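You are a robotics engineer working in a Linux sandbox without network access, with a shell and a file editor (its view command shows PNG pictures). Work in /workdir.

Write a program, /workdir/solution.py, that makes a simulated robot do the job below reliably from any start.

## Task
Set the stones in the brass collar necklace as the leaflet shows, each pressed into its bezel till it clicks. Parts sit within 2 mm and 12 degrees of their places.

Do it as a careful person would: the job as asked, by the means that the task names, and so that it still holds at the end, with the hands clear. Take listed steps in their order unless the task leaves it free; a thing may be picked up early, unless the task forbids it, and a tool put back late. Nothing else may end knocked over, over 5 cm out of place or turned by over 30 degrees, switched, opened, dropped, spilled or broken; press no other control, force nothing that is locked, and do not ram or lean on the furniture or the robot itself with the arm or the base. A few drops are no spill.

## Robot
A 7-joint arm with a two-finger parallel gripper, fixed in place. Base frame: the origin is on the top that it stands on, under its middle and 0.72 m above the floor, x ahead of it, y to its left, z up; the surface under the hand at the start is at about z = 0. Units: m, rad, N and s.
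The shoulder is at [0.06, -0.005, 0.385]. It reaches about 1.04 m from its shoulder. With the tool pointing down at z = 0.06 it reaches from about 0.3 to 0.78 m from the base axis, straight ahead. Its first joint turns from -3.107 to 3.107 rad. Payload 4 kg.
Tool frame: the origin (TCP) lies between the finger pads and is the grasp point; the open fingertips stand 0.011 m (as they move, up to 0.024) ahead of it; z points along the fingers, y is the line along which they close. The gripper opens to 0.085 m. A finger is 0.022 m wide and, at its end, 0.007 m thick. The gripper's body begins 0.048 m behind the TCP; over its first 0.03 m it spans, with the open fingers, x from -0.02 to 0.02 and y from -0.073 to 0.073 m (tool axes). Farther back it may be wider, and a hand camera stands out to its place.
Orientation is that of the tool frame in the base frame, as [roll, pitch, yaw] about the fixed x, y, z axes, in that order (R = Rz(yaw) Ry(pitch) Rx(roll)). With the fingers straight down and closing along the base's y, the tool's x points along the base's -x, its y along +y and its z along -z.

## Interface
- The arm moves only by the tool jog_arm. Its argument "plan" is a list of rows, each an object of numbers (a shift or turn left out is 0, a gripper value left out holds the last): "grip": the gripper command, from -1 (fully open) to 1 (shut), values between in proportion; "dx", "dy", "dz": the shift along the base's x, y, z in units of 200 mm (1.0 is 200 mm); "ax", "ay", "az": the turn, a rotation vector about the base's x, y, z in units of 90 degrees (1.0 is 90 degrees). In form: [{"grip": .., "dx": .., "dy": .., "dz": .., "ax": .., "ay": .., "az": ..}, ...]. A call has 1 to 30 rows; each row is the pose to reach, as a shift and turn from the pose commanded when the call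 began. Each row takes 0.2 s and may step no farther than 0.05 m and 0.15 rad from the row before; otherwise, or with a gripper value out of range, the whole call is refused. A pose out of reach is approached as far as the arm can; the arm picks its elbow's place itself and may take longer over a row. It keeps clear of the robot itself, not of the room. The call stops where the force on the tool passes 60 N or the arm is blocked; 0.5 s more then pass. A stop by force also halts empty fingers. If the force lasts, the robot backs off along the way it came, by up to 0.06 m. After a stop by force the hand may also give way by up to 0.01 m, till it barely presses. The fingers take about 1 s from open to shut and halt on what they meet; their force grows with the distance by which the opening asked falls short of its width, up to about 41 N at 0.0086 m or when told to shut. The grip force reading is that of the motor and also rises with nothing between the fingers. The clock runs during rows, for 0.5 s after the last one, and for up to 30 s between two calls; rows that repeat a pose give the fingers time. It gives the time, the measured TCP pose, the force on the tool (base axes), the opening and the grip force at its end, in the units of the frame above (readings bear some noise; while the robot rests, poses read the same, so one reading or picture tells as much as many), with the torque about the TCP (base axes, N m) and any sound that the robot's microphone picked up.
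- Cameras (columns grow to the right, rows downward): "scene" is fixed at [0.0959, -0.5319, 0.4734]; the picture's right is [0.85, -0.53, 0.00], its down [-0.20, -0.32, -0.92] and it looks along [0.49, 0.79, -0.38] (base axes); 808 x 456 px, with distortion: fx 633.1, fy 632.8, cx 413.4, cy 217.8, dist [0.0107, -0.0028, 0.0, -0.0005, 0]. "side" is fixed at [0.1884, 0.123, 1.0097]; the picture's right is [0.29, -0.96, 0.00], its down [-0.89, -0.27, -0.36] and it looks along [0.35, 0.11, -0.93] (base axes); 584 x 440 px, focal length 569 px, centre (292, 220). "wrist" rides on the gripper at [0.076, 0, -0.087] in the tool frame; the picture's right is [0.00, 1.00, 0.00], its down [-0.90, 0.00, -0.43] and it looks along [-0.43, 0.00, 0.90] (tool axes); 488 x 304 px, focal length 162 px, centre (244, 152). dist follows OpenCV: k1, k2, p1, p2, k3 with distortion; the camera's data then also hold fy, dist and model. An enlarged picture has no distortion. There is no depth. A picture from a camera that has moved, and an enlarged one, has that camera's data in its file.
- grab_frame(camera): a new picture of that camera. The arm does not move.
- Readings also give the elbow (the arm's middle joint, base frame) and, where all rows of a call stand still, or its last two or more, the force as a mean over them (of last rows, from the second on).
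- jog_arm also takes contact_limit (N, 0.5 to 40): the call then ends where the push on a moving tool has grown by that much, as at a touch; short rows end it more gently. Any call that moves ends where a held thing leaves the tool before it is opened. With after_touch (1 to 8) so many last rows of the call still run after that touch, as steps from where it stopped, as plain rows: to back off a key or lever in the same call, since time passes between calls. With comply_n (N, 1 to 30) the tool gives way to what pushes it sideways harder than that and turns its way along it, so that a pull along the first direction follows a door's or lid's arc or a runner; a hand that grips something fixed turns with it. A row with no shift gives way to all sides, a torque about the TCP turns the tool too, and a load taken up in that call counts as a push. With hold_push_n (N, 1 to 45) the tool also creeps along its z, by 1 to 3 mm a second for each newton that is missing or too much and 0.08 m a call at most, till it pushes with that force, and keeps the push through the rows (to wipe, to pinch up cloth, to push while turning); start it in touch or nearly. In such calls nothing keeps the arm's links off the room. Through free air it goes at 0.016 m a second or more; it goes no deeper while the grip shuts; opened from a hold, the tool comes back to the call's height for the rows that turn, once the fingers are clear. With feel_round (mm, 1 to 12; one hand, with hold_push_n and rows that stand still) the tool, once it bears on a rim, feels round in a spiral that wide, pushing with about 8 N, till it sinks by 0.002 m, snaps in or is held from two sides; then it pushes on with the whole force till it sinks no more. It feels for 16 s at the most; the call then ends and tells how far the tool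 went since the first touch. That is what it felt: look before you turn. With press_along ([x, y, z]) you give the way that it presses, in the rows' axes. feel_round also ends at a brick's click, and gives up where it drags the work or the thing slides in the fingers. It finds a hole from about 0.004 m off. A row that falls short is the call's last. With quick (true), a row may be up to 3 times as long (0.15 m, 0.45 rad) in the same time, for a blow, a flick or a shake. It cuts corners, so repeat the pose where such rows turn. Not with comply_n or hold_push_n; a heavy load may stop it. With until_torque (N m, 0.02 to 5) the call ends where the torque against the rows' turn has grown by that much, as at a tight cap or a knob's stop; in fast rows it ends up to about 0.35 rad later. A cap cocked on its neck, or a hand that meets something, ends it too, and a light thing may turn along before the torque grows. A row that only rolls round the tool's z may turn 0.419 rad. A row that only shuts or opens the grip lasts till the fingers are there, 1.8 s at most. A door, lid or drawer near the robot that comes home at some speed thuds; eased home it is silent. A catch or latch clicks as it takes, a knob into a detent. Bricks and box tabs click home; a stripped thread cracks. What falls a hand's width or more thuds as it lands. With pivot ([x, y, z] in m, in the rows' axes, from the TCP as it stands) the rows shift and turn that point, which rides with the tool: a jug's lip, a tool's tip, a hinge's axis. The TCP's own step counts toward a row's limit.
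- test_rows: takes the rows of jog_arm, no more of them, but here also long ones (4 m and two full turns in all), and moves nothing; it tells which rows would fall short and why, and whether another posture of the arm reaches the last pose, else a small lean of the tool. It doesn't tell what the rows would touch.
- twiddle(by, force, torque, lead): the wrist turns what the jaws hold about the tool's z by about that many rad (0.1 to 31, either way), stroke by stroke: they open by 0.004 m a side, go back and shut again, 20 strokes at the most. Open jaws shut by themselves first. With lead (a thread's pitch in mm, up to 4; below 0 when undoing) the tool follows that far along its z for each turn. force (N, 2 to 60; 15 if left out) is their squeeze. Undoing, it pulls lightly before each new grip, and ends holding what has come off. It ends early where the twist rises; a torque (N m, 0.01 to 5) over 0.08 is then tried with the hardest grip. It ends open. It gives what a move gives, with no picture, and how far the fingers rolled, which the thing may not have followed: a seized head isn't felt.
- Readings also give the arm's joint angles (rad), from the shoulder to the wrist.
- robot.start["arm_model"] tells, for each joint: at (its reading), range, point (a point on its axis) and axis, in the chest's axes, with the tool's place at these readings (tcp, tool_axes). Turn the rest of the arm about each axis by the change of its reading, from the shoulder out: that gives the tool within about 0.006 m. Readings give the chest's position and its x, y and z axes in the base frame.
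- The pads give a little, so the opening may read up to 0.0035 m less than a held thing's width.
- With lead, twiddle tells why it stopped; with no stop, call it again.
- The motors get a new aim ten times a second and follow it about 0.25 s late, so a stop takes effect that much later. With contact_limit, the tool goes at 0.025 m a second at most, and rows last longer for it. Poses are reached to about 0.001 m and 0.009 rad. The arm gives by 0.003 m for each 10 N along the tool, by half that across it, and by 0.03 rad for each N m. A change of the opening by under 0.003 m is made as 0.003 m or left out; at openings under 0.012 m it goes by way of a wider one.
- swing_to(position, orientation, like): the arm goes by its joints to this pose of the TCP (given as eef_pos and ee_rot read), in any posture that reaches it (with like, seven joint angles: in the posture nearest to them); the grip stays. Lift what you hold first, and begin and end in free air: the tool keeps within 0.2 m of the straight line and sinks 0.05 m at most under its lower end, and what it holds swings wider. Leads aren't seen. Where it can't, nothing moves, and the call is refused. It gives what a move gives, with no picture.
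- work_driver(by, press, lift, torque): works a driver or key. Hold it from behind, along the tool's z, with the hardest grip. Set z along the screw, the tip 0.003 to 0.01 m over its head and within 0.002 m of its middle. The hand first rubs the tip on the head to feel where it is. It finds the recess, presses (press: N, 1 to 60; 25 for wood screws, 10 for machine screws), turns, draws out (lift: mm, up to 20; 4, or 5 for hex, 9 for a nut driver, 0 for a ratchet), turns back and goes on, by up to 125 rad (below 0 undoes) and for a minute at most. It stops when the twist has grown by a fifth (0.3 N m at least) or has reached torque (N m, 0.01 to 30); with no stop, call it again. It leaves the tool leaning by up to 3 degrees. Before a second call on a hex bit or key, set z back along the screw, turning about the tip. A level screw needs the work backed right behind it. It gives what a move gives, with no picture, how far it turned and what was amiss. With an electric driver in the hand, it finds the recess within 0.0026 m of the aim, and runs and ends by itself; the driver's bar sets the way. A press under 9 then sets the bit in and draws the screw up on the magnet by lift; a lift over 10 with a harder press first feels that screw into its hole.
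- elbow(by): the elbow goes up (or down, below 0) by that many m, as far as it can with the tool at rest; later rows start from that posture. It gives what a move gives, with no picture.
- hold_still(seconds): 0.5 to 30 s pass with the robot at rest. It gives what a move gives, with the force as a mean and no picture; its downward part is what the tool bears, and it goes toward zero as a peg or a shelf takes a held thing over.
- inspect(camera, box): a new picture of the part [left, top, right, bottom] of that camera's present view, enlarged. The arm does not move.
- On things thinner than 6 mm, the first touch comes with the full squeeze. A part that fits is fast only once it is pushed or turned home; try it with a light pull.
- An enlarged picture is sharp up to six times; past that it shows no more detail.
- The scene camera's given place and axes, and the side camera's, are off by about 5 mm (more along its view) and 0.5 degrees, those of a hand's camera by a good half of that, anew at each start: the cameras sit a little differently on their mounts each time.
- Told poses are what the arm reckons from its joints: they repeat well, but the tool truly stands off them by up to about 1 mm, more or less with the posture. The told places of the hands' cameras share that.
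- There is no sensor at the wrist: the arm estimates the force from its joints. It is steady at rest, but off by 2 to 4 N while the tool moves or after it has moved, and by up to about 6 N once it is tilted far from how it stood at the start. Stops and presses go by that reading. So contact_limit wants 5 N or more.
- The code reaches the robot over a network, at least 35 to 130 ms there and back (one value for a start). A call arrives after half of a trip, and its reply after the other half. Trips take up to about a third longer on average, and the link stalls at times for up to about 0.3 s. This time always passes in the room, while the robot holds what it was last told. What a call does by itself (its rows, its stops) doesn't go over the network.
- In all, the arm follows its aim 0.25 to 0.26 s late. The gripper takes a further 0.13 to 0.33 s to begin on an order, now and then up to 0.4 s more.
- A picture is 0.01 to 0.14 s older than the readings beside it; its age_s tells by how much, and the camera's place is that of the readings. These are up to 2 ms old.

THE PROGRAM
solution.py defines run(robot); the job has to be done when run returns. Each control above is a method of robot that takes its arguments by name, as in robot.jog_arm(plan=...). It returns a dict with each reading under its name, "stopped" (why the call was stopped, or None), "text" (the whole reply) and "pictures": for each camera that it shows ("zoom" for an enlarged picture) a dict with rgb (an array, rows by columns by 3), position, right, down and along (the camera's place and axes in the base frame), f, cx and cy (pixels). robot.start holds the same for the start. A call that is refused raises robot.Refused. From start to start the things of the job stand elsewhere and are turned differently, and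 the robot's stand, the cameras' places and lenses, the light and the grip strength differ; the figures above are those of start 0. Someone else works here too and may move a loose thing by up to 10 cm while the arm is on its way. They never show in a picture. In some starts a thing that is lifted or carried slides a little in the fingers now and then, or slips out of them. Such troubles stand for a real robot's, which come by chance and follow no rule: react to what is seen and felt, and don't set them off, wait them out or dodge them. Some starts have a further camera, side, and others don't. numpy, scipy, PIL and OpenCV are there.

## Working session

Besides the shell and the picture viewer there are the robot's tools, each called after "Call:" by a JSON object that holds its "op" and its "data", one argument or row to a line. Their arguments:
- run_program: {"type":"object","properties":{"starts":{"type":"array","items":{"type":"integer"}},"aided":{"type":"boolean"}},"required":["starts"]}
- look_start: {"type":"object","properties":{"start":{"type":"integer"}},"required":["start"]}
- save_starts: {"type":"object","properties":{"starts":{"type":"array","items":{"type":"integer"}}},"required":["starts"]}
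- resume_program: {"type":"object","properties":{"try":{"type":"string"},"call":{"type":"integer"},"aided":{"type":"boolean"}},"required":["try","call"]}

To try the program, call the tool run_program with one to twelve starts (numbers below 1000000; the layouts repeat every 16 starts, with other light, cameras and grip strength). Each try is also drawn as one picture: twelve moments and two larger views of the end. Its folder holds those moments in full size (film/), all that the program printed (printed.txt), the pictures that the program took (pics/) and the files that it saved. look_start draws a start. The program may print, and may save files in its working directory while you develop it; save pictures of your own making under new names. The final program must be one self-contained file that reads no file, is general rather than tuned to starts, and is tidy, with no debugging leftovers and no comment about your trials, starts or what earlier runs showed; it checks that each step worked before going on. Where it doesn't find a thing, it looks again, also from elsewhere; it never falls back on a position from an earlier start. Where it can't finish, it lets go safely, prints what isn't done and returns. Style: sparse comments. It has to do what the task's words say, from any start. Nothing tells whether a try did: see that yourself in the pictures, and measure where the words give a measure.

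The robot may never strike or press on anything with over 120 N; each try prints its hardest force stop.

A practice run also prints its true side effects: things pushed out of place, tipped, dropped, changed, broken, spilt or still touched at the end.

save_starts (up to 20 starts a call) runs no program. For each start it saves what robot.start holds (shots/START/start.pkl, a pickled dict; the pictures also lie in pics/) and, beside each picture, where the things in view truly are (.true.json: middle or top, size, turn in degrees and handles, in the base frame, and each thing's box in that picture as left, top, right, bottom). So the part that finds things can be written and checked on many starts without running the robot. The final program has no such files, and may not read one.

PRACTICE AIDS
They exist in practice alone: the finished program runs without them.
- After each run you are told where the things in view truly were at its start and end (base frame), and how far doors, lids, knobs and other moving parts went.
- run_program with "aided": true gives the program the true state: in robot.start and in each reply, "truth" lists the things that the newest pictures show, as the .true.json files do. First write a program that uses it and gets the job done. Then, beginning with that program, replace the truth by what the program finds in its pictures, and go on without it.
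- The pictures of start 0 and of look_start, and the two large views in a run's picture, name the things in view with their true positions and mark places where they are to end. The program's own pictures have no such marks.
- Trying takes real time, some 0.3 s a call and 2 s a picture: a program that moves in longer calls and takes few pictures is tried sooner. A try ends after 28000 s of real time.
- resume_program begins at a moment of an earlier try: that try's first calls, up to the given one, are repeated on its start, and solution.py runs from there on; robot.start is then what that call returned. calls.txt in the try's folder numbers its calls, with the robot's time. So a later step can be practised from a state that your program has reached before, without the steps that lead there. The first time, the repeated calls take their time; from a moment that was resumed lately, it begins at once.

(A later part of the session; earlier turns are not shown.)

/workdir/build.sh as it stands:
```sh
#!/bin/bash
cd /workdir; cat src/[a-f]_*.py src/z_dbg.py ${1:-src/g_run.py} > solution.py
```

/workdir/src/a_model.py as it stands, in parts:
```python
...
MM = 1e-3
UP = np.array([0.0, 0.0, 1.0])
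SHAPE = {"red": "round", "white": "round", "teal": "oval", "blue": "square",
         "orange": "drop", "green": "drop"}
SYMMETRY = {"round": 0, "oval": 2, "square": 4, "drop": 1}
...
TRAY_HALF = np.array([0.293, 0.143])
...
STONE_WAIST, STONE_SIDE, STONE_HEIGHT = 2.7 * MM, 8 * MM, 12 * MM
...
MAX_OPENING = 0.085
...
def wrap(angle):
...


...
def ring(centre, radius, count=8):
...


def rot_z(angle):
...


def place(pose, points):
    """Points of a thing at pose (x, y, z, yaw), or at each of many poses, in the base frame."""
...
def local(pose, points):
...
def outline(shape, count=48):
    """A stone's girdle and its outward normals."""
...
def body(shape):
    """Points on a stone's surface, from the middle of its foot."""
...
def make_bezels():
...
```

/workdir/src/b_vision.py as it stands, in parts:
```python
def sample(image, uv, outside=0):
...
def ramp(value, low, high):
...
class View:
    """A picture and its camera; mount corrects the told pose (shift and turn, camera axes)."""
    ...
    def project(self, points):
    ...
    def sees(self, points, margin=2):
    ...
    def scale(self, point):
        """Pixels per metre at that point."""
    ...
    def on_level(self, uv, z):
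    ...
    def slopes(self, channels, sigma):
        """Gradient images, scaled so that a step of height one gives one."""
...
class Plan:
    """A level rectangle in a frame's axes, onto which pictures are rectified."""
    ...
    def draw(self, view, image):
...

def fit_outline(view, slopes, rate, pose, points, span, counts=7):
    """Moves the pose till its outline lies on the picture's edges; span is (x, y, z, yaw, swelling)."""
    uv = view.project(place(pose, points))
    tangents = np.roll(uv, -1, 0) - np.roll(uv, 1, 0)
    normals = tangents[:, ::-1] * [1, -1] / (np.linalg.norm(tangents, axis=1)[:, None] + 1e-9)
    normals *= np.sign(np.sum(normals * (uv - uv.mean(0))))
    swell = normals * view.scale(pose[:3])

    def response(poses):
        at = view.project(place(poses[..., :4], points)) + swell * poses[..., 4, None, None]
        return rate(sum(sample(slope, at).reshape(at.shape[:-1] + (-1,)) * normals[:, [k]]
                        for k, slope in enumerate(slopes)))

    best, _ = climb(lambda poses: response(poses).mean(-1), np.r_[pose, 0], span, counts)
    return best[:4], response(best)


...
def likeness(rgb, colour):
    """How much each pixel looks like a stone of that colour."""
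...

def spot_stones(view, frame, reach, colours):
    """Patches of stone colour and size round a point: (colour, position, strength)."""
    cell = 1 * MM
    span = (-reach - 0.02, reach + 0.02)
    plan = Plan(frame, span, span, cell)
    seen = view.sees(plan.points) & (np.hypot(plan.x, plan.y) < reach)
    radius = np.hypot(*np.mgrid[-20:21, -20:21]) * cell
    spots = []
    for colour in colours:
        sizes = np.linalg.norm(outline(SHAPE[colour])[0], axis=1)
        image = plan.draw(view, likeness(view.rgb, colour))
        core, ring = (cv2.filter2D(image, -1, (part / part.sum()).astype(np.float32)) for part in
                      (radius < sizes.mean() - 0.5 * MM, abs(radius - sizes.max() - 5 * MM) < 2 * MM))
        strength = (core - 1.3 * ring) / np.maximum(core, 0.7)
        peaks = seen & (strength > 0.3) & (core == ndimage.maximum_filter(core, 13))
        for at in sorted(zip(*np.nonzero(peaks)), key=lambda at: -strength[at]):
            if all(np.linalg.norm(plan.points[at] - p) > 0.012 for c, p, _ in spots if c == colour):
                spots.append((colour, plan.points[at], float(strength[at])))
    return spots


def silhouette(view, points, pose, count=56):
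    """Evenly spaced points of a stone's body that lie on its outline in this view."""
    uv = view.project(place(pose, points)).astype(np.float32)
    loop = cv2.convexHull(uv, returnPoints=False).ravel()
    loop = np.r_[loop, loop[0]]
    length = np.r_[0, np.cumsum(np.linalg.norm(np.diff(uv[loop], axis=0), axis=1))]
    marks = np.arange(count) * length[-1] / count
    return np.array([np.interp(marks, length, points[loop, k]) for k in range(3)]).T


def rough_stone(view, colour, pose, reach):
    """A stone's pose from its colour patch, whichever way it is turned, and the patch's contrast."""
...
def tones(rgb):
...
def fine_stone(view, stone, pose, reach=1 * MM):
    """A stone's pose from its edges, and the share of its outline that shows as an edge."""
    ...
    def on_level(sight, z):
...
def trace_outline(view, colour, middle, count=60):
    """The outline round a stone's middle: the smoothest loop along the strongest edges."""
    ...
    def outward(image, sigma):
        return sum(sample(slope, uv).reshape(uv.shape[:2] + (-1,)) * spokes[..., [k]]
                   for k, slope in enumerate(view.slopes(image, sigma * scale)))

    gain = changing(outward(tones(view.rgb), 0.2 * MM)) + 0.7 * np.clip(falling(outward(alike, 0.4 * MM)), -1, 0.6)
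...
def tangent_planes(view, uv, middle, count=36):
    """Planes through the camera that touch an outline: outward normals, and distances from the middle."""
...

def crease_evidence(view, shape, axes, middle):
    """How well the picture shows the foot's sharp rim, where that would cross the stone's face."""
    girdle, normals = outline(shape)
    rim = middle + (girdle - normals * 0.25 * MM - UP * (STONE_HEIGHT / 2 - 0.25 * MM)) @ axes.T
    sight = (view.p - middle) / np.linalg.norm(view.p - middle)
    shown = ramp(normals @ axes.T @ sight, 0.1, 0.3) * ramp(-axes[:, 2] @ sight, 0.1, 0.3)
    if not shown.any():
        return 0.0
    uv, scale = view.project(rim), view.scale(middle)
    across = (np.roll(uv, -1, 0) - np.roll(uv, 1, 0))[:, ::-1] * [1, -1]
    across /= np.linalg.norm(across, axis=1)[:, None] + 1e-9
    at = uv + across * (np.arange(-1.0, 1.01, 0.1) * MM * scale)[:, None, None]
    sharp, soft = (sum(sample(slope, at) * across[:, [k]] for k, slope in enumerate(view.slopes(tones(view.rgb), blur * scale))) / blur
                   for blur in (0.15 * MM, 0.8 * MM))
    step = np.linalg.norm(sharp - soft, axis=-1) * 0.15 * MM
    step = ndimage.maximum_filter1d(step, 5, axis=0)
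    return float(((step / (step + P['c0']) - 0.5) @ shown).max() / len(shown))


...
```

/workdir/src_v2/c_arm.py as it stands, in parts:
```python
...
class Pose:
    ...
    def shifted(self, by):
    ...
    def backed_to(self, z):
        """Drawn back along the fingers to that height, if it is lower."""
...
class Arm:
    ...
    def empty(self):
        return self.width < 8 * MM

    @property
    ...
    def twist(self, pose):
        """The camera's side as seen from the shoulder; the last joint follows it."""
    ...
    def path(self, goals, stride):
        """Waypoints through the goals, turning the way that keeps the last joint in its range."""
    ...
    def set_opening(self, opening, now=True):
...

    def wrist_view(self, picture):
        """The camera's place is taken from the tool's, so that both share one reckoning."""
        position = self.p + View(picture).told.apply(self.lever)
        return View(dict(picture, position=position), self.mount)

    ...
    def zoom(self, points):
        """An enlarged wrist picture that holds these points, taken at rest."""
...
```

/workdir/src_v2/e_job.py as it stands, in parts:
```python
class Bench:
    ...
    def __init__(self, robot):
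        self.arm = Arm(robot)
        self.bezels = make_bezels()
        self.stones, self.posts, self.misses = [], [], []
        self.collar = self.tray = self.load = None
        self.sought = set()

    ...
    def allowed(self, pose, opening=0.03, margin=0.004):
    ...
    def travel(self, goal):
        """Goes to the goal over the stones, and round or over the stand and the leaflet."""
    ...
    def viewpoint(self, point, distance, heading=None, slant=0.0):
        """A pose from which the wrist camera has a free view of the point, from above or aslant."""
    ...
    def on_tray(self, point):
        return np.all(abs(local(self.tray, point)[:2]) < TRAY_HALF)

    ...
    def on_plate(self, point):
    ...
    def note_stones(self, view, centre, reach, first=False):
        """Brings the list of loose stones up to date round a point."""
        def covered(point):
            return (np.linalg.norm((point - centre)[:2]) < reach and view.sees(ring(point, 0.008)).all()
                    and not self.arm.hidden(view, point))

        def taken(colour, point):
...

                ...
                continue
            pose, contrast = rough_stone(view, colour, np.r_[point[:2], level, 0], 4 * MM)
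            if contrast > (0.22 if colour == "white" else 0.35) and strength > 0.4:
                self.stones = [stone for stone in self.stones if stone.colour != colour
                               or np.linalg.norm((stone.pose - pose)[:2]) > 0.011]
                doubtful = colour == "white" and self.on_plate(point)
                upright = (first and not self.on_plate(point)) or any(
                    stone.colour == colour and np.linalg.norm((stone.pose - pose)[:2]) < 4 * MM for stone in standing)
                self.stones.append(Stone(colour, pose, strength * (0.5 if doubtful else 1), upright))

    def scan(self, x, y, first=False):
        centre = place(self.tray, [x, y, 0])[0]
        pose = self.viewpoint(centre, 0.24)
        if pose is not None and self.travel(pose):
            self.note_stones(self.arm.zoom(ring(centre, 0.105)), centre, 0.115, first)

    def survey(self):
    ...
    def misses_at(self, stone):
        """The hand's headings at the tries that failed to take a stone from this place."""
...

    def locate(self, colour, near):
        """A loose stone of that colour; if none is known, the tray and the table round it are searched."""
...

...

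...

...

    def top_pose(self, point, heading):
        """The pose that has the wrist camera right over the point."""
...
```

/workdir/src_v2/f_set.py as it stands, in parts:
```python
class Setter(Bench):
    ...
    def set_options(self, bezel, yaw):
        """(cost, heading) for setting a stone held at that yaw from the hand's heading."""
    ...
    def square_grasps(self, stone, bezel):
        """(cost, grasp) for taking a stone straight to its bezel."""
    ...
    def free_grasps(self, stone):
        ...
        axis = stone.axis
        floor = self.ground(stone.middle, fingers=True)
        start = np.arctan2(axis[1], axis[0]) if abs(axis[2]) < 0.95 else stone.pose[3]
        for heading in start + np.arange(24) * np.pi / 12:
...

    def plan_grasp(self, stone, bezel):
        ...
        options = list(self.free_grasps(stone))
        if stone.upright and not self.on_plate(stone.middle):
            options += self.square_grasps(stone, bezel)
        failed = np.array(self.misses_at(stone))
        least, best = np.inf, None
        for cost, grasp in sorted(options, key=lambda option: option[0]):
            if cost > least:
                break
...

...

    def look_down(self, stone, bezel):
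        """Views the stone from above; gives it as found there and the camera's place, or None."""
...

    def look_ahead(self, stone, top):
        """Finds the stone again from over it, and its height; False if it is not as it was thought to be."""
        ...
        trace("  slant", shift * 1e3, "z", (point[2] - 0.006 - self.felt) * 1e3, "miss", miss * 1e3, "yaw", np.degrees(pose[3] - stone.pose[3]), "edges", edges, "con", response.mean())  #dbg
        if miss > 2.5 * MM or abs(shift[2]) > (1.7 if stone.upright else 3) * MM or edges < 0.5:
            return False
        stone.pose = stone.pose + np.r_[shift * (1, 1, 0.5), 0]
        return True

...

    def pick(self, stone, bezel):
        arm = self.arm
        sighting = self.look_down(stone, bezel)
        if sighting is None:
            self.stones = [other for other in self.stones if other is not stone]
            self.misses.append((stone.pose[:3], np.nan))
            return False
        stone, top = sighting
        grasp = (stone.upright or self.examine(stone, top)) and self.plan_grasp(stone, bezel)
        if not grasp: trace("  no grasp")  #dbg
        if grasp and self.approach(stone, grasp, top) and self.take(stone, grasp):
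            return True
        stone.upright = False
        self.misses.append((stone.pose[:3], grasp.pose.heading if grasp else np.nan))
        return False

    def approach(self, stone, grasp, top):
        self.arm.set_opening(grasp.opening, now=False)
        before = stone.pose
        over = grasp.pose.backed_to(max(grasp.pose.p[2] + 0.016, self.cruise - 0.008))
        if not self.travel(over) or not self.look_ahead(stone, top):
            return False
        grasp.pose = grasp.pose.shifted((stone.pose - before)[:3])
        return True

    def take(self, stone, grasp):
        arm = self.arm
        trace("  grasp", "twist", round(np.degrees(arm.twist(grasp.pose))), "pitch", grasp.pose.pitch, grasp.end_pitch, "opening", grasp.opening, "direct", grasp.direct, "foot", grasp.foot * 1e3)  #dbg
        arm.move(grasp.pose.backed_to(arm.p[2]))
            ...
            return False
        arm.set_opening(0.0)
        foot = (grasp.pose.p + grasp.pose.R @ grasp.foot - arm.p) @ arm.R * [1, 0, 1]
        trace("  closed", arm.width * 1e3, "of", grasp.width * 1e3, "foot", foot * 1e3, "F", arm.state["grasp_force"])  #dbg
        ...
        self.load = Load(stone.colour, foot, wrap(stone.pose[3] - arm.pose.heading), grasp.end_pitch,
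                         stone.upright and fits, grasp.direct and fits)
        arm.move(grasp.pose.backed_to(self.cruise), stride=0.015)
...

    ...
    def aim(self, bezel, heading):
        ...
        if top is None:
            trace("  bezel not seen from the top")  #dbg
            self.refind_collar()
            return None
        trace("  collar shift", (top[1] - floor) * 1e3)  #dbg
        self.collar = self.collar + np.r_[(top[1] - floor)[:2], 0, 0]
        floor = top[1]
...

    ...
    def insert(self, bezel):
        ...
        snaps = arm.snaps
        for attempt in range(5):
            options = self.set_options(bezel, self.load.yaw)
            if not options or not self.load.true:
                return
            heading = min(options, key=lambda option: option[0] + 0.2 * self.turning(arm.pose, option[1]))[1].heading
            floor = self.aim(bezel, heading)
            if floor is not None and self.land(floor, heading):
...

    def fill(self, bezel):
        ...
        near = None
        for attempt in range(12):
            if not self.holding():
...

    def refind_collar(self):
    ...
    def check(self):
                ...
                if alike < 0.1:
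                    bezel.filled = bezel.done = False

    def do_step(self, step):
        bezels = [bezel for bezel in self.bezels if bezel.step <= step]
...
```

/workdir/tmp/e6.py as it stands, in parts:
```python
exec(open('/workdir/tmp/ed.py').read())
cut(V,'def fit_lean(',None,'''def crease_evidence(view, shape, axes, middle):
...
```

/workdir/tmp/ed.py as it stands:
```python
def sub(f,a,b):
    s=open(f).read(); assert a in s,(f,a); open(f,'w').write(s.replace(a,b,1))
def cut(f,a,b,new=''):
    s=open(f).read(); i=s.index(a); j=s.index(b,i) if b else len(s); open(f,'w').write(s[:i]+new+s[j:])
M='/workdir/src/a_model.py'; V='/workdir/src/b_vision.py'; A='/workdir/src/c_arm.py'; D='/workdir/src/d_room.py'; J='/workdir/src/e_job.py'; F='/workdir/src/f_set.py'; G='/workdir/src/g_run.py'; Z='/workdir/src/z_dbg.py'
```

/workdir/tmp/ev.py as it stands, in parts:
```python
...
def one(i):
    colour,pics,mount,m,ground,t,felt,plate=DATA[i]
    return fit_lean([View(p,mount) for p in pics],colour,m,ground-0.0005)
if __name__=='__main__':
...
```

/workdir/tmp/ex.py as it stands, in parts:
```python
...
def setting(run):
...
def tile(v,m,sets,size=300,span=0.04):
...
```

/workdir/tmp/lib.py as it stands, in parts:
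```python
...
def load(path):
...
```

View /workdir/tmp/a.png

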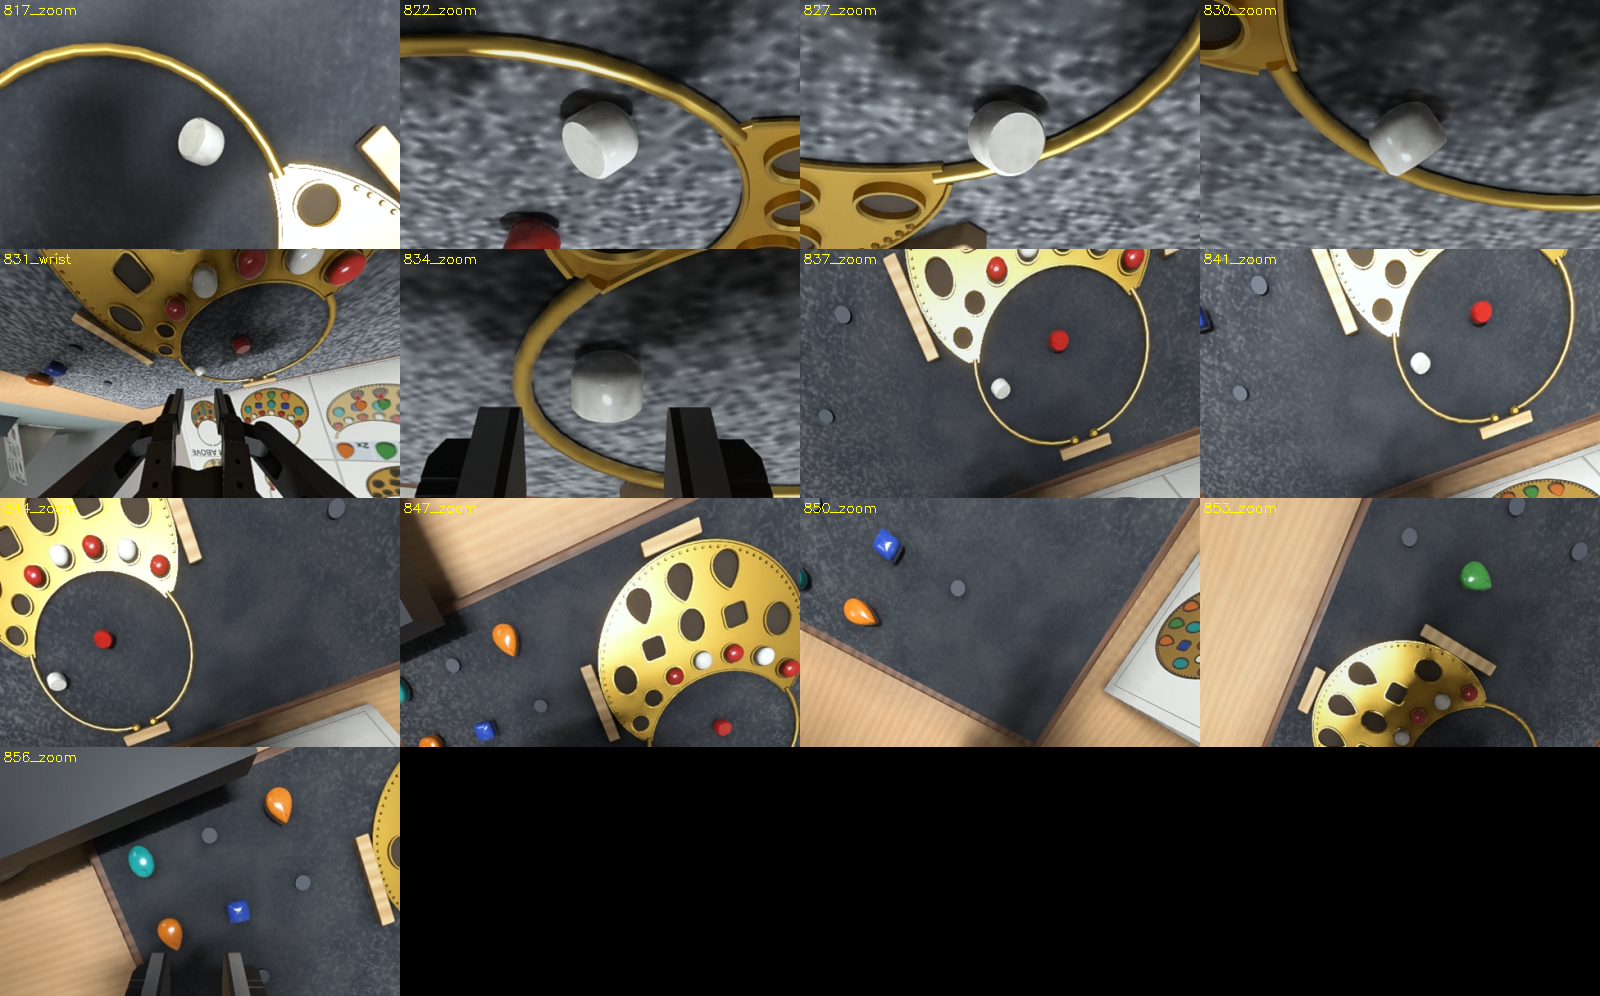

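View /workdir/tmp/b.png

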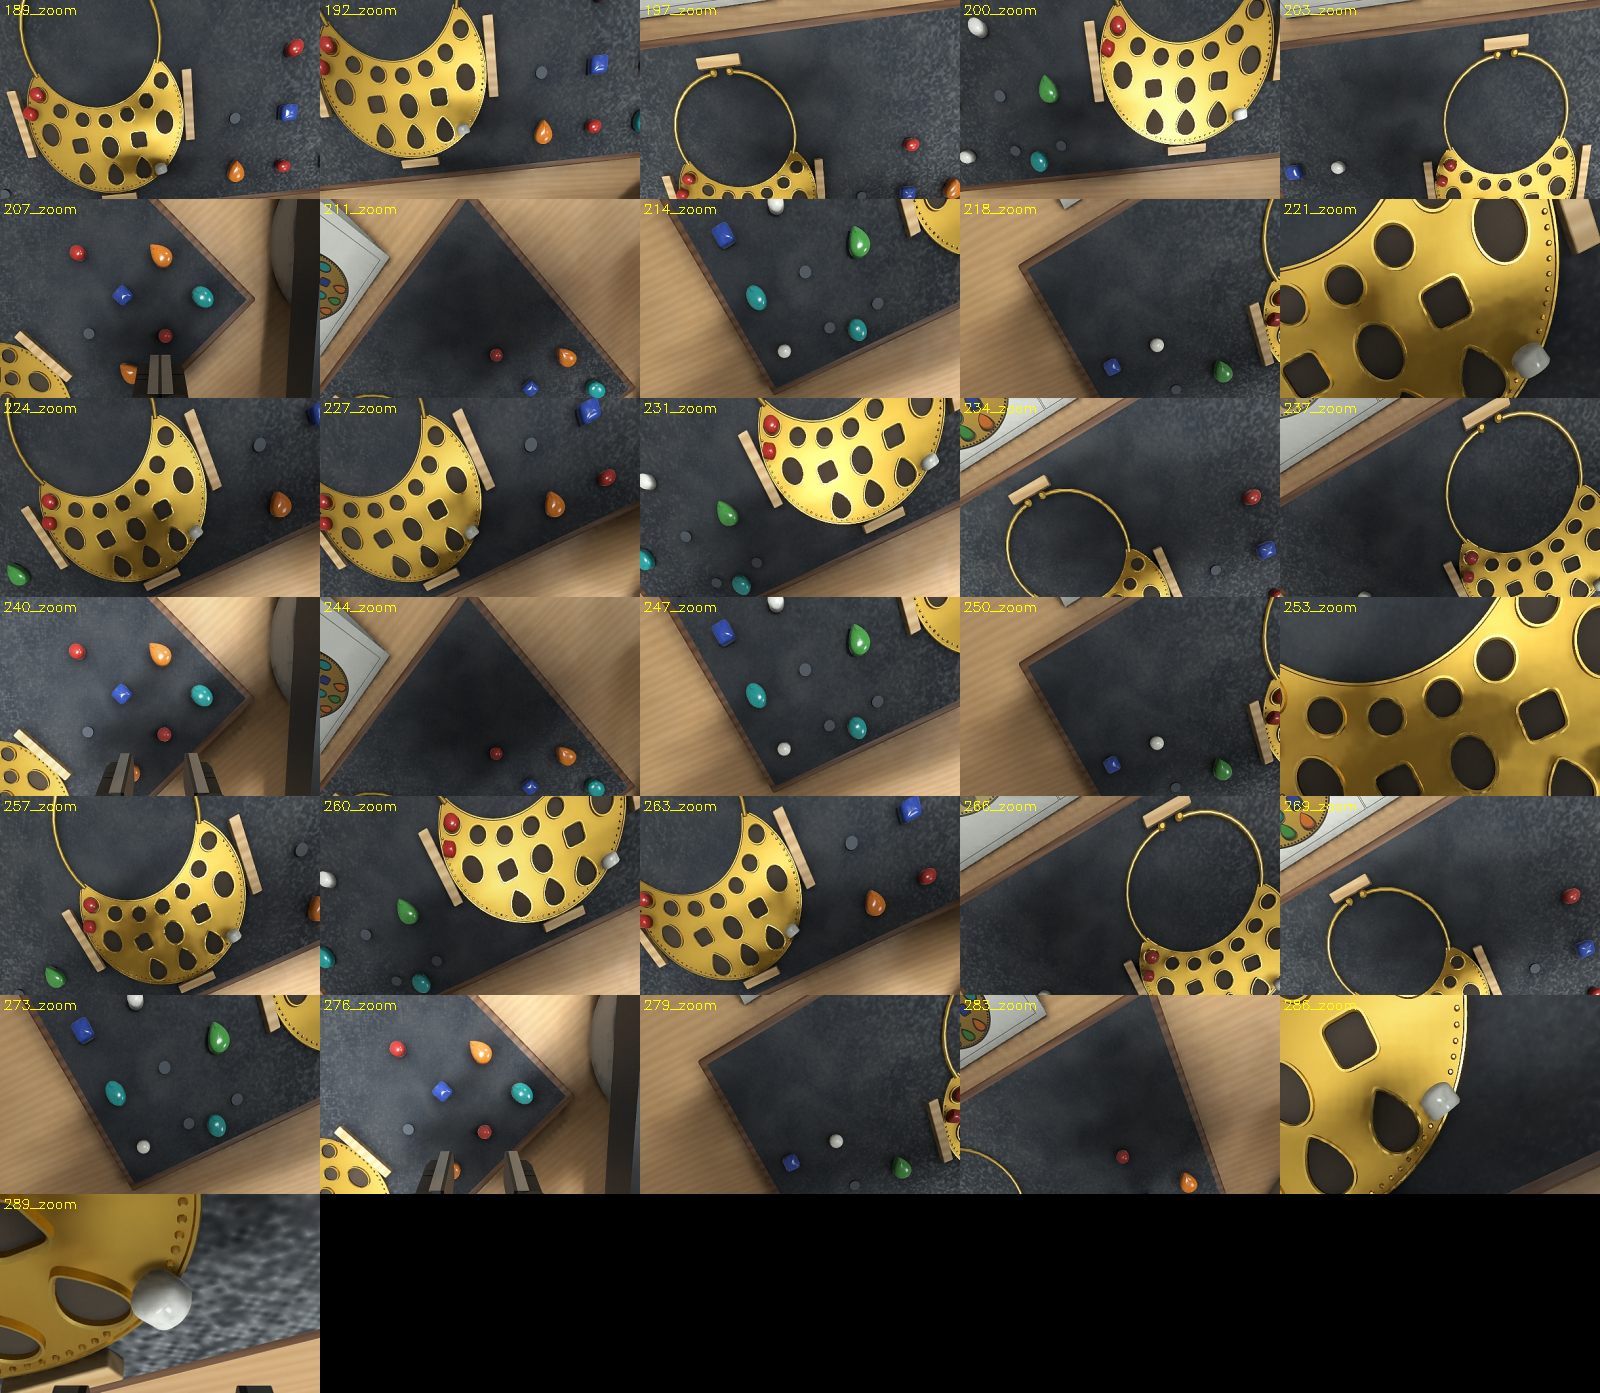

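```bash
cd /workdir/tmp; cat > e7.py <<'EOF'
exec(open('/workdir/tmp/ed.py').read())
cut(V,'def spot_stones(','def silhouette(','''def spot_stones(view, frame, reach, colours):
    """Patches of stone colour and size round a point: (colour, position, strength)."""
    cell = 1 * MM
    span = (-reach - 0.02, reach + 0.02)
    plan = Plan(frame, span, span, cell)
    seen = view.sees(plan.points) & (np.hypot(plan.x, plan.y) < reach)
    radius = np.hypot(*np.mgrid[-20:21, -20:21]) * cell

    def mean_over(part, image):
        return cv2.filter2D(plan.draw(view, image), -1, (part / part.sum()).astype(np.float32))

    spots = []
    for colour in colours:
        sizes = np.linalg.norm(outline(SHAPE[colour])[0], axis=1)
        inner, outer = radius < sizes.mean() - 0.5 * MM, abs(radius - sizes.max() - 5 * MM) < 2 * MM
        alike = likeness(view.rgb, colour)
        core = mean_over(inner, alike)
        if colour == "white":
            # Felt is grey and brass glares, so white has to be far paler than what is round it.
            pale = view.rgb.min(-1)
            around = mean_over(outer, pale) / (mean_over(outer, np.ones_like(pale)) + 1e-3)
            strength = ramp(np.minimum(core * 170, mean_over(inner, pale)) / np.maximum(around, 45), 1.1, 2.6)
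        else:
            strength = (core - 1.3 * mean_over(outer, alike)) / np.maximum(core, 0.7)
        peaks = seen & (strength > 0.3) & (core == ndimage.maximum_filter(core, 13))
        for at in sorted(zip(*np.nonzero(peaks)), key=lambda at: -strength[at]):
            if all(np.linalg.norm(plan.points[at] - p) > 0.012 for c, p, _ in spots if c == colour):
                spots.append((colour, plan.points[at], float(strength[at])))
    return spots


''')
EOF
python3 e7.py
cat > wh.py <<'EOF'
exec(open('/workdir/tmp/ex.py').read().split("\nif __name__")[0])
def trace(*a): pass
B=make_bezels()
def work(arg):
    run,f=arg
    mount,collar=setting(run)
    v=View(load(f),mount); ax=v.R[:,2]
    if ax[2]>-0.7: return []
    c=v.on_level(v.centre,collar[2]+0.008); width=v.size[1]/v.scale(c)
    if width<0.07: return []
    out=[]
    for _,p,s in spot_stones(v,np.r_[c,0],min(0.115,width*0.6),['white']):
        l=local(collar,p)
        if l[1]>0.165 or not v.sees(ring(p,0.008)).all(): continue
        pose,con=rough_stone(v,'white',np.r_[p[:2],collar[2]+0.002,0],4*MM)
        isset=any(b.colour=='white' and np.linalg.norm(l[:2]-b.at[:2])<0.008 for b in B)
        out.append((s,con,isset,run,f,l,tile(v,p,[],64,0.04)))
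    return out
if __name__=='__main__':
    from multiprocessing import Pool
    jobs=[]
    for run in sorted(glob.glob('/workdir/runs/02[236]_start*')):
        fs=sorted(glob.glob(run+'/pics/*zoom.png'),key=lambda f:int(os.path.basename(f).split('_')[0]))
        jobs+=[(run,f) for f in (fs[8:500:2] if '026' in run else fs[8:40])]
    R=sum(Pool(2).map(work,jobs),[])
    pickle.dump(R,open('wh.pkl','wb')); print(len(jobs),len(R))
EOF
cat > wh2.py <<'EOF'
import pickle,numpy as np,cv2,sys
R=pickle.load(open('wh.pkl','rb'))
R=[r for r in R if r[1]>float(sys.argv[1])]
print(np.histogram([r[0] for r in R],np.arange(0.3,1.11,0.1))[0])
R=sorted(R,key=lambda r:r[0])
R=[r for r in R if not r[2]]
R=R[:250]+R[250::max(1,(len(R)-250)//125)][:125]
ims=[]
for r in R:
    im=r[-1].copy(); cv2.putText(im,'%d %d'%(r[0]*100,r[1]*100),(1,10),0,0.35,(0,255,0)); ims.append(im)
ims+=[np.zeros_like(ims[0])]*(-len(ims)%25)
cv2.imwrite('g.png',np.vstack([np.hstack(ims[i:i+25]) for i in range(0,len(ims),25)]))
EOF
time python3 wh.py; python3 wh2.py 0.22
```

```text
1342 350
[ 26  25  42  32  13  16 177   0]
real	0m25.295s
user	0m43.846s
sys	0m2.705s
```

View /workdir/tmp/g.png

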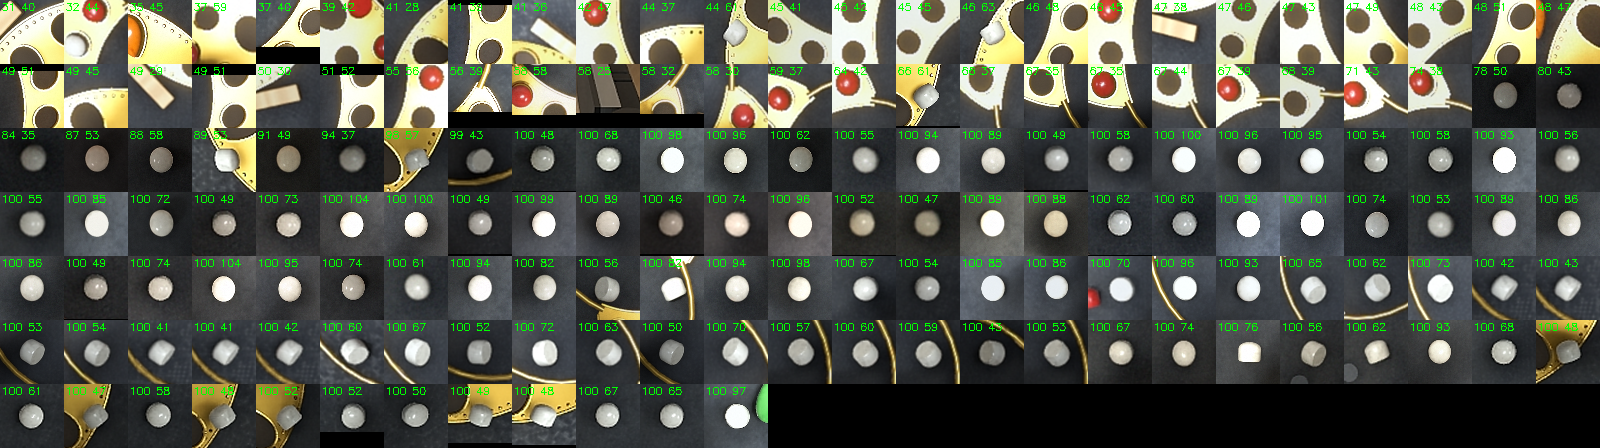

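```bash
cd /workdir/tmp; cat > e8.py <<'EOF'
exec(open('/workdir/tmp/ed.py').read())
cut(V,'def crease_evidence(',None,'''def rim_evidence(view, shape, axes, middle):
    """For or against a pose: whether the foot's sharp rim shows where it would cross the stone's face."""
    girdle, normals = outline(shape)
    sight = (view.p - middle) / np.linalg.norm(view.p - middle)
    shown = ramp(normals @ axes.T @ sight, 0.1, 0.3) * ramp(-axes[:, 2] @ sight, 0.1, 0.3)
    if not shown.any():
        return 0.0
    scale = view.scale(middle)
    uv = view.project(middle + (girdle - normals * 0.25 * MM - UP * (STONE_HEIGHT / 2 - 0.25 * MM)) @ axes.T)
    across = outward_normals(uv)
    at = uv + across * (np.arange(-1.2, 1.21, 0.1) * MM * scale)[:, None, None]
    sharp, soft = (np.linalg.norm(slope_along(view.slopes(tones(view.rgb), blur * scale), at, across), axis=-1)
                   for blur in (0.2 * MM, 0.5 * MM))
    step = ndimage.maximum_filter1d(np.maximum(sharp - 0.52 * soft, 0), 5, axis=0)
    return float(((step / (step + 0.01) - 0.5) @ shown).max() / len(shown))


def likeliest_height(views, colour, middle):
    """The point on the first view's line of sight that has the stone's colour in the others."""
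    sight = views[0].p - middle
    points = middle + sight / sight[2] * np.arange(-12, 16)[:, None] * MM
    alike = sum(sample(cv2.GaussianBlur(likeness(view.rgb, colour), (0, 0), 3 * MM * view.scale(middle)), view.project(points))
                for view in views[1:])
    return points[alike.argmax()]


def fit_lean(views, colour, middle, ground):
    """The misfit, axes and middle of a stone that lies anyhow, from its outlines in several views."""
    shape, unit = SHAPE[colour], 0.35 * MM
    points = (body(shape) - UP * STONE_HEIGHT / 2).T
    planes = [tangent_planes(view, trace_outline(view, colour, middle), middle) for view in views]
    normals, reach = (np.concatenate(part) for part in zip(*planes, ([-UP], [middle[2] - ground])))
    weight = np.r_[np.ones(len(reach) - 1), 10]
    # A stone's underside mirrors what it lies on, so the outline may fall short there.
    under = (normals[:, 2] < -0.2) & (weight == 1)
    # Besides the stone's own shift, each view may be off a little.
    offsets = block_diag(*(plane[0] @ view.R[:, :2] for view, plane in zip(views, planes)), np.zeros((1, 0)))
    design = np.c_[normals, offsets]
    prior = np.r_[np.zeros(3), np.ones(offsets.shape[1])]

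    def best_of(turns):
        gaps = (reach - (np.float32(normals) @ np.float32(turns.as_matrix() @ points)).max(-1)) / unit
        trust = np.broadcast_to(weight, gaps.shape)
        for _ in range(5):
            weighted = design.T * trust[:, None]
            shifts = np.linalg.solve(weighted @ design + np.diag(prior), weighted @ gaps[..., None])[..., 0]
            errors = gaps - shifts @ design.T
            sure = np.where((errors < 0) & under, 0.15, 1)
            trust = weight * sure / (1 + errors ** 2)
        costs = ((sure * np.log1p(errors ** 2)) @ weight + shifts ** 2 @ prior) / weight.sum()
        best = int(costs.argmin())
        return costs[best], turns[best], middle + shifts[best, :3] * unit

    spins = np.arange(0, 360 / SYMMETRY[shape], 30) if SYMMETRY[shape] else [0]
    around = np.array(list(product((-1, 0, 1), repeat=3)))
    fits = []
    for tilt in range(0, 181, 30):
        _, turn, _ = best_of(Rotation.from_euler("ZYZ", list(product(range(0, 360, 30), [tilt], spins)), degrees=True))
        for step in (0.2, 0.15, 0.1, 0.05, 0.025):
            cost, turn, centre = best_of(Rotation.from_rotvec(around * step) * turn)
        axes = turn.as_matrix()
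        fits.append((cost - 1.25 * sum(rim_evidence(view, shape, axes, centre) for view in views), axes, centre))
    trace("   leans", [(round(np.degrees(np.arccos(np.clip(f[1][2, 2], -1, 1)))), round(float(f[0]), 2)) for f in fits])  #dbg
    return min(fits, key=lambda fit: fit[0])


def find_lean(views, colour, middle, ground):
    """The best fit from the supposed place, from the height that the colour suggests, and from the first result."""
    fits = [fit_lean(views, colour, middle, ground)]
    fits.append(fit_lean(views, colour, fits[0][2], ground))
    point = likeliest_height(views, colour, middle)
    if abs(point[2] - middle[2]) > 5 * MM:
        fits.append(fit_lean(views, colour, point, point[2] - 8 * MM))
    return min(fits, key=lambda fit: fit[0])
''')
sub(V,'''def fit_outline(view''','''def outward_normals(uv):
    tangents = np.roll(uv, -1, 0) - np.roll(uv, 1, 0)
    normals = tangents[:, ::-1] * [1, -1] / (np.linalg.norm(tangents, axis=1)[:, None] + 1e-9)
    return normals * np.sign(np.sum(normals * (uv - uv.mean(0))))


def slope_along(slopes, uv, directions):
    return sum(sample(slope, uv).reshape(uv.shape[:-1] + (-1,)) * directions[..., [k]] for k, slope in enumerate(slopes))


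def fit_outline(view''')
sub(V,'''    uv = view.project(place(pose, points))
    tangents = np.roll(uv, -1, 0) - np.roll(uv, 1, 0)
    normals = tangents[:, ::-1] * [1, -1] / (np.linalg.norm(tangents, axis=1)[:, None] + 1e-9)
    normals *= np.sign(np.sum(normals * (uv - uv.mean(0))))
''','''    normals = outward_normals(view.project(place(pose, points)))
''')
sub(V,'''        return rate(sum(sample(slope, at).reshape(at.shape[:-1] + (-1,)) * normals[:, [k]]
                        for k, slope in enumerate(slopes)))
''','''        return rate(slope_along(slopes, at, normals))
''')
sub(V,'''        return sum(sample(slope, uv).reshape(uv.shape[:2] + (-1,)) * spokes[..., [k]]
                   for k, slope in enumerate(view.slopes(image, sigma * scale)))
''','''        return slope_along(view.slopes(image, sigma * scale), uv, spokes)
''')
sub(V,'np.maximum(around, 45)','np.maximum(around, 40)')

# arm
sub(A,'''        return self.width < 8 * MM
''','''        return self.width < max(8 * MM, (1 - self.grip) / 2 * MAX_OPENING + 0.5 * MM)
''')
sub(A,'''    def wrist_view(''','''    def pinch(self, width):
        """Grips lightly, since a hard squeeze shoots a stone out from between the fingertips."""
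        for opening in np.arange(width - 2.5 * MM, 7 * MM, -3.2 * MM):
            self.set_opening(opening)
            if self.width > opening + 1.1 * MM:
                return

    def wrist_view(''')

# bench
sub(J,'''        return np.all(abs(local(self.tray, point)[:2]) < TRAY_HALF)''','''        return np.all(abs(local(self.tray, point)[:2]) < TRAY_HALF + 9 * MM)''')
sub(J,'''            if contrast > (0.22 if colour == "white" else 0.35) and strength > 0.4:
''','''            if colour == "white":
                likely = contrast > 0.22 and strength > (0.76 if self.on_tray(point) else 0.4)
            else:
                likely = contrast > 0.35 and strength > 0.4
            if likely:
''')
sub(J,'''                doubtful = colour == "white" and self.on_plate(point)
''','')
sub(J,'strength * (0.5 if doubtful else 1), upright','strength, upright')
sub(J,'''    def scan(self, x, y, first=False):
        centre = place(self.tray, [x, y, 0])[0]
        pose = self.viewpoint(centre, 0.24)
        if pose is not None and self.travel(pose):
            self.note_stones(self.arm.zoom(ring(centre, 0.105)), centre, 0.115, first)
''','''    def scan(self, x, y, slant=0.0, first=False):
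        centre = place(self.tray, [x, y, 0])[0]
        pose = self.viewpoint(centre, 0.24, slant=slant)
        if pose is not None and self.travel(pose):
            self.note_stones(self.arm.zoom(ring(centre, 0.105)), centre, 0.115, first)
''')
cut(J,'    def locate(','    def top_pose(','''    def search(self, colour, near):
        """Looks over the tray and the table round it till all loose stones of that colour are known."""
        def distance(tile):
            return np.linalg.norm(local(self.tray, near)[:2] - tile[:2])

        def known(least):
            return sum(stone.colour == colour and stone.strength > least and len(self.misses_at(stone)) < 4
                       for stone in self.stones)

        wanted = sum(bezel.colour == colour and not bezel.filled for bezel in self.bezels)
        close = [np.minimum(local(self.tray, near)[:2], (1, 0.1))]
        # The brass glares from above, so it is also viewed aslant.
        tray = sorted([*product((-0.22, -0.075, 0.075, 0.22), (-0.075, 0.065)), (0, -0.045, 0.75)], key=distance)
        table = sorted([*product((-0.36, 0.36), (-0.2, -0.06, 0.08)), *product(np.arange(-3, 4, 2) * 0.07, (-0.21,))], key=distance)
        again = sorted(product(np.arange(-2, 3) * 0.14, (-0.14, 0.0, 0.11)), key=distance)
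        for tiles, least in ((close + tray + table, 0.55), (again, 0.0)):
            for tile in tiles:
                if known(least) >= wanted:
                    break
                trace("  search", colour, tile)  #dbg
                self.scan(*tile)
        self.sought.add(colour)

    def strays(self):
        """Loose stones that lie on the collar."""
        return [stone for stone in self.stones if stone.strength > 0.55 and self.on_plate(stone.middle)]

    def locate(self, colour, near):
        """The stone to take next: one that lies on the collar, or else the handiest of that colour."""
        if colour not in self.sought or not any(stone.colour == colour for stone in self.stones):
            self.search(colour, near)
        stones = [stone for stone in self.strays() if len(self.misses_at(stone)) < 6]
        stones = stones or [stone for stone in self.stones if stone.colour == colour]
        return min(stones, default=None, key=lambda stone: np.linalg.norm(stone.pose[:3] - near)
                   + 0.2 * len(self.misses_at(stone)) + 0.5 * (stone.strength < 0.55))

''')

# setter
sub(F,'''        floor = self.ground(stone.middle, fingers=True)
''','''        floor = max(self.ground(stone.middle, fingers=True), stone.pose[2] - 3.5 * MM)
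''')
sub(F,'''        if stone.upright and not self.on_plate(stone.middle):
            options += self.square_grasps(stone, bezel)
        failed = np.array(self.misses_at(stone))
''','''        failed = np.array(self.misses_at(stone))
        if stone.upright and stone.colour == bezel.colour and len(failed) < 2 and not self.on_plate(stone.middle):
            options += self.square_grasps(stone, bezel)
''')
cut(F,'    def look_down(','    def look_ahead(','''    def sight_stone(self, stone, pose):
        """Views a stone from that pose; gives it as found there, or None, and the view."""
        if pose is None or not self.travel(pose):
            trace("  no top view")  #dbg
            return None, None
        view = self.arm.zoom(ring(stone.middle, 0.04))
        self.note_stones(view, stone.pose[:3], 0.05)
        found = [other for other in self.stones if other.colour == stone.colour and other is not stone
                 and np.linalg.norm((other.pose - stone.pose)[:2]) < 0.04]
        return min(found, default=None, key=lambda other: np.linalg.norm((other.pose - stone.pose)[:2])), view

    def look_down(self, stone, bezel):
        """Views the stone from above; gives it as found there and the view, or None."""
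        arm = self.arm
        for _ in range(3):
            grasp = self.plan_grasp(stone, bezel) if stone.upright else None
            point = stone.pose[:3]
            heading = grasp.pose.heading if grasp else arm.pose.heading
            pose = self.top_pose(point, heading)
            if not (self.allowed(pose) and grasp):
                pose = self.viewpoint(point, 0.16, heading)
            arm.set_opening(grasp.opening if grasp else 0.03, now=False)
            seen, view = self.sight_stone(stone, pose)
            if seen is None and (self.on_plate(point) or not self.on_tray(point)):
                seen, view = self.sight_stone(stone, self.viewpoint(point, 0.16, slant=0.6))
            if seen is None:
                trace("  gone from the top view")  #dbg
                return None
            seen.pose, edges = fine_stone(view, seen, seen.pose)
            if seen.shape == "round":
                seen.pose[3] = stone.pose[3]
            seen.upright &= edges > 0.7
            stone = seen
            trace("  top", local(self.tray, stone.pose[:3]) * 1e3, round(np.degrees(wrap(stone.pose[3] - self.tray[3])), 1), "edges", edges, stone.upright)  #dbg
            again = grasp and stone.upright and self.plan_grasp(stone, bezel)
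            if np.linalg.norm(stone.pose[:3] - point) < 0.008 and not (again and abs(wrap(again.pose.heading - heading)) > 0.3):
                break
        return stone, view

    def examine(self, stone, top):
        """Finds how a stray stone lies by viewing it from all round; False if that is not made out."""
        arm = self.arm
        bearing = np.arctan2(*(stone.middle - arm.shoulder)[1::-1])
        tries = len(self.misses_at(stone))
        turns = np.array([-1.9, 0, 1.9]) + 0.35 * np.sin(2 * tries)
        views = [top]
        for turn in turns[::1 if arm.twist(arm.pose) < 0 else -1]:
            pose = self.viewpoint(stone.middle, 0.16, bearing + turn, slant=(1.0, 0.75)[tries % 2])
            if pose is not None and self.travel(pose):
                views.append(arm.zoom(ring(stone.middle, 0.026)))
        self.seen = views  #dbg
        if len(views) < 3:
            return False
        ground = self.ground(stone.middle)
        cost, axes, middle = find_lean(views, stone.colour, stone.middle, ground - 0.5 * MM)
        yaw = np.arctan2(axes[1, 0] - axes[0, 1], axes[0, 0] + axes[1, 1])
        stone.upright = axes[2, 2] > np.cos(0.2)
        stone.lean = np.eye(3) if stone.upright else rot_z(-yaw) @ axes
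        level = middle[2] + ((body(stone.shape) - UP * STONE_HEIGHT / 2) @ stone.lean[2]).min()
        if abs(level - ground) < 1.5 * MM and not self.on_plate(middle):
            level = ground
        stone.pose, edges = fine_stone(top, stone, np.r_[middle[:2], level, yaw])
        trace("  examined", len(views), "cost", cost, "tilt", np.degrees(np.arccos(np.clip(axes[2, 2], -1, 1))), "level", (level - self.felt) * 1e3, "edges", edges, "at", local(self.tray, stone.pose[:3]) * 1e3)  #dbg
        return cost < 1.5 + 0.2 * tries

''')
sub(F,'''        if miss > 2.5 * MM or abs(shift[2]) > (1.7 if stone.upright else 3) * MM or edges < 0.5:
            return False
''','''        if miss > 2.5 * MM or abs(shift[2]) > tolerance or edges < 0.5:
            return False
''')
sub(F,'def look_ahead(self, stone, top):','def look_ahead(self, stone, top, tolerance):')
sub(F,'''            self.load = None
        return self.load is not None''','''            self.sought.discard(self.load.colour)
            self.load = None
        return self.load is not None''')
cut(F,'    def pick(','    def take(','''    def pick(self, stone, bezel):
        sighting = self.look_down(stone, bezel)
        if sighting is None:
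            self.stones = [other for other in self.stones if other is not stone]
            self.misses.append((stone.pose[:3], np.nan))
            self.sought.discard(stone.colour)
            return False
        stone, top = sighting
        examined = not stone.upright and self.examine(stone, top)
        grasp = (examined or stone.upright) and self.plan_grasp(stone, bezel)
        if not grasp: trace("  no grasp")  #dbg
        if grasp and self.approach(stone, grasp, top, examined) and self.take(stone, grasp):
            return True
        stone.upright = False
        self.misses.append((stone.pose[:3], grasp.pose.heading if grasp else np.nan))
        return False

    def approach(self, stone, grasp, top, examined):
        """Goes over the stone and corrects the grasp by a last look; a stone seen from all round may do without."""
        self.arm.set_opening(grasp.opening, now=False)
        before = stone.pose
        if not self.travel(grasp.pose.backed_to(max(grasp.pose.p[2] + 0.016, self.cruise - 0.008))):
            return False
        confirmed = self.look_ahead(stone, top, 1.7 * MM if grasp.direct or not examined else 3 * MM)
        grasp.pose = grasp.pose.shifted((stone.pose - before)[:3])
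        return confirmed or (examined and not grasp.direct)

''')
sub(F,'''        arm.set_opening(0.0)
        foot = (grasp''','''        if grasp.direct:
            arm.set_opening(0.0)
        else:
            arm.pinch(grasp.width)
        foot = (grasp''')
sub(F,'stone.upright and fits, grasp.direct and fits)','stone.upright and fits and not self.on_plate(stone.middle), grasp.direct and fits)')
sub(F,'''            trace("  bezel not seen from the top")  #dbg
            self.refind_collar()
            return None
''','''            trace("  bezel not seen from the top")  #dbg
            self.refind_collar()
            self.scan(0, -0.045, slant=0.75)
            return None
''')
sub(F,'''        for attempt in range(5):
            options = self.set_options(bezel, self.load.yaw)
            if not options or not self.load.true:
                return
''','''        for attempt in range(5):
            options = self.set_options(bezel, self.load.yaw)
            covered = any(np.linalg.norm(stone.pose[:3] - bezel.pose(self.collar)[:3]) < 0.025 for stone in self.strays())
            if not options or not self.load.true or (covered and attempt):
                return
''')
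sub(F,'for attempt in range(12):','for attempt in range(15):')
EOF
python3 e8.py; sed -i 's/return fit_lean(\[View/return find_lean([View/' ev.py; time python3 ev.py
```

```text
2 182 6 [(44, 'red', 164, 8, 0.35, 'p'), (47, 'red', 0, 176, 0.32, ''), (51, 'red', 164, 8, 0.39, 'p'), (86, 'orange', 0, 179, 0.57, 'p'), (87, 'orange', 0, 178, 0.34, 'p'), (161, 'blue', 180, 5, 0.26, 'p')]
real	1m39.043s
user	3m3.131s
sys	0m1.258s
```

```bash
cd /workdir/tmp; cat > e9.py <<'EOF'
exec(open('/workdir/tmp/ed.py').read())
sub(F,'''                    bezel.filled = bezel.done = False
''','''                    bezel.filled = bezel.done = False
                    self.sought.discard(bezel.colour)
''')
EOF
python3 e9.py; cd ..; ./build.sh src/x7.py; python3 -c "import solution"
```

```text
(no output)
```

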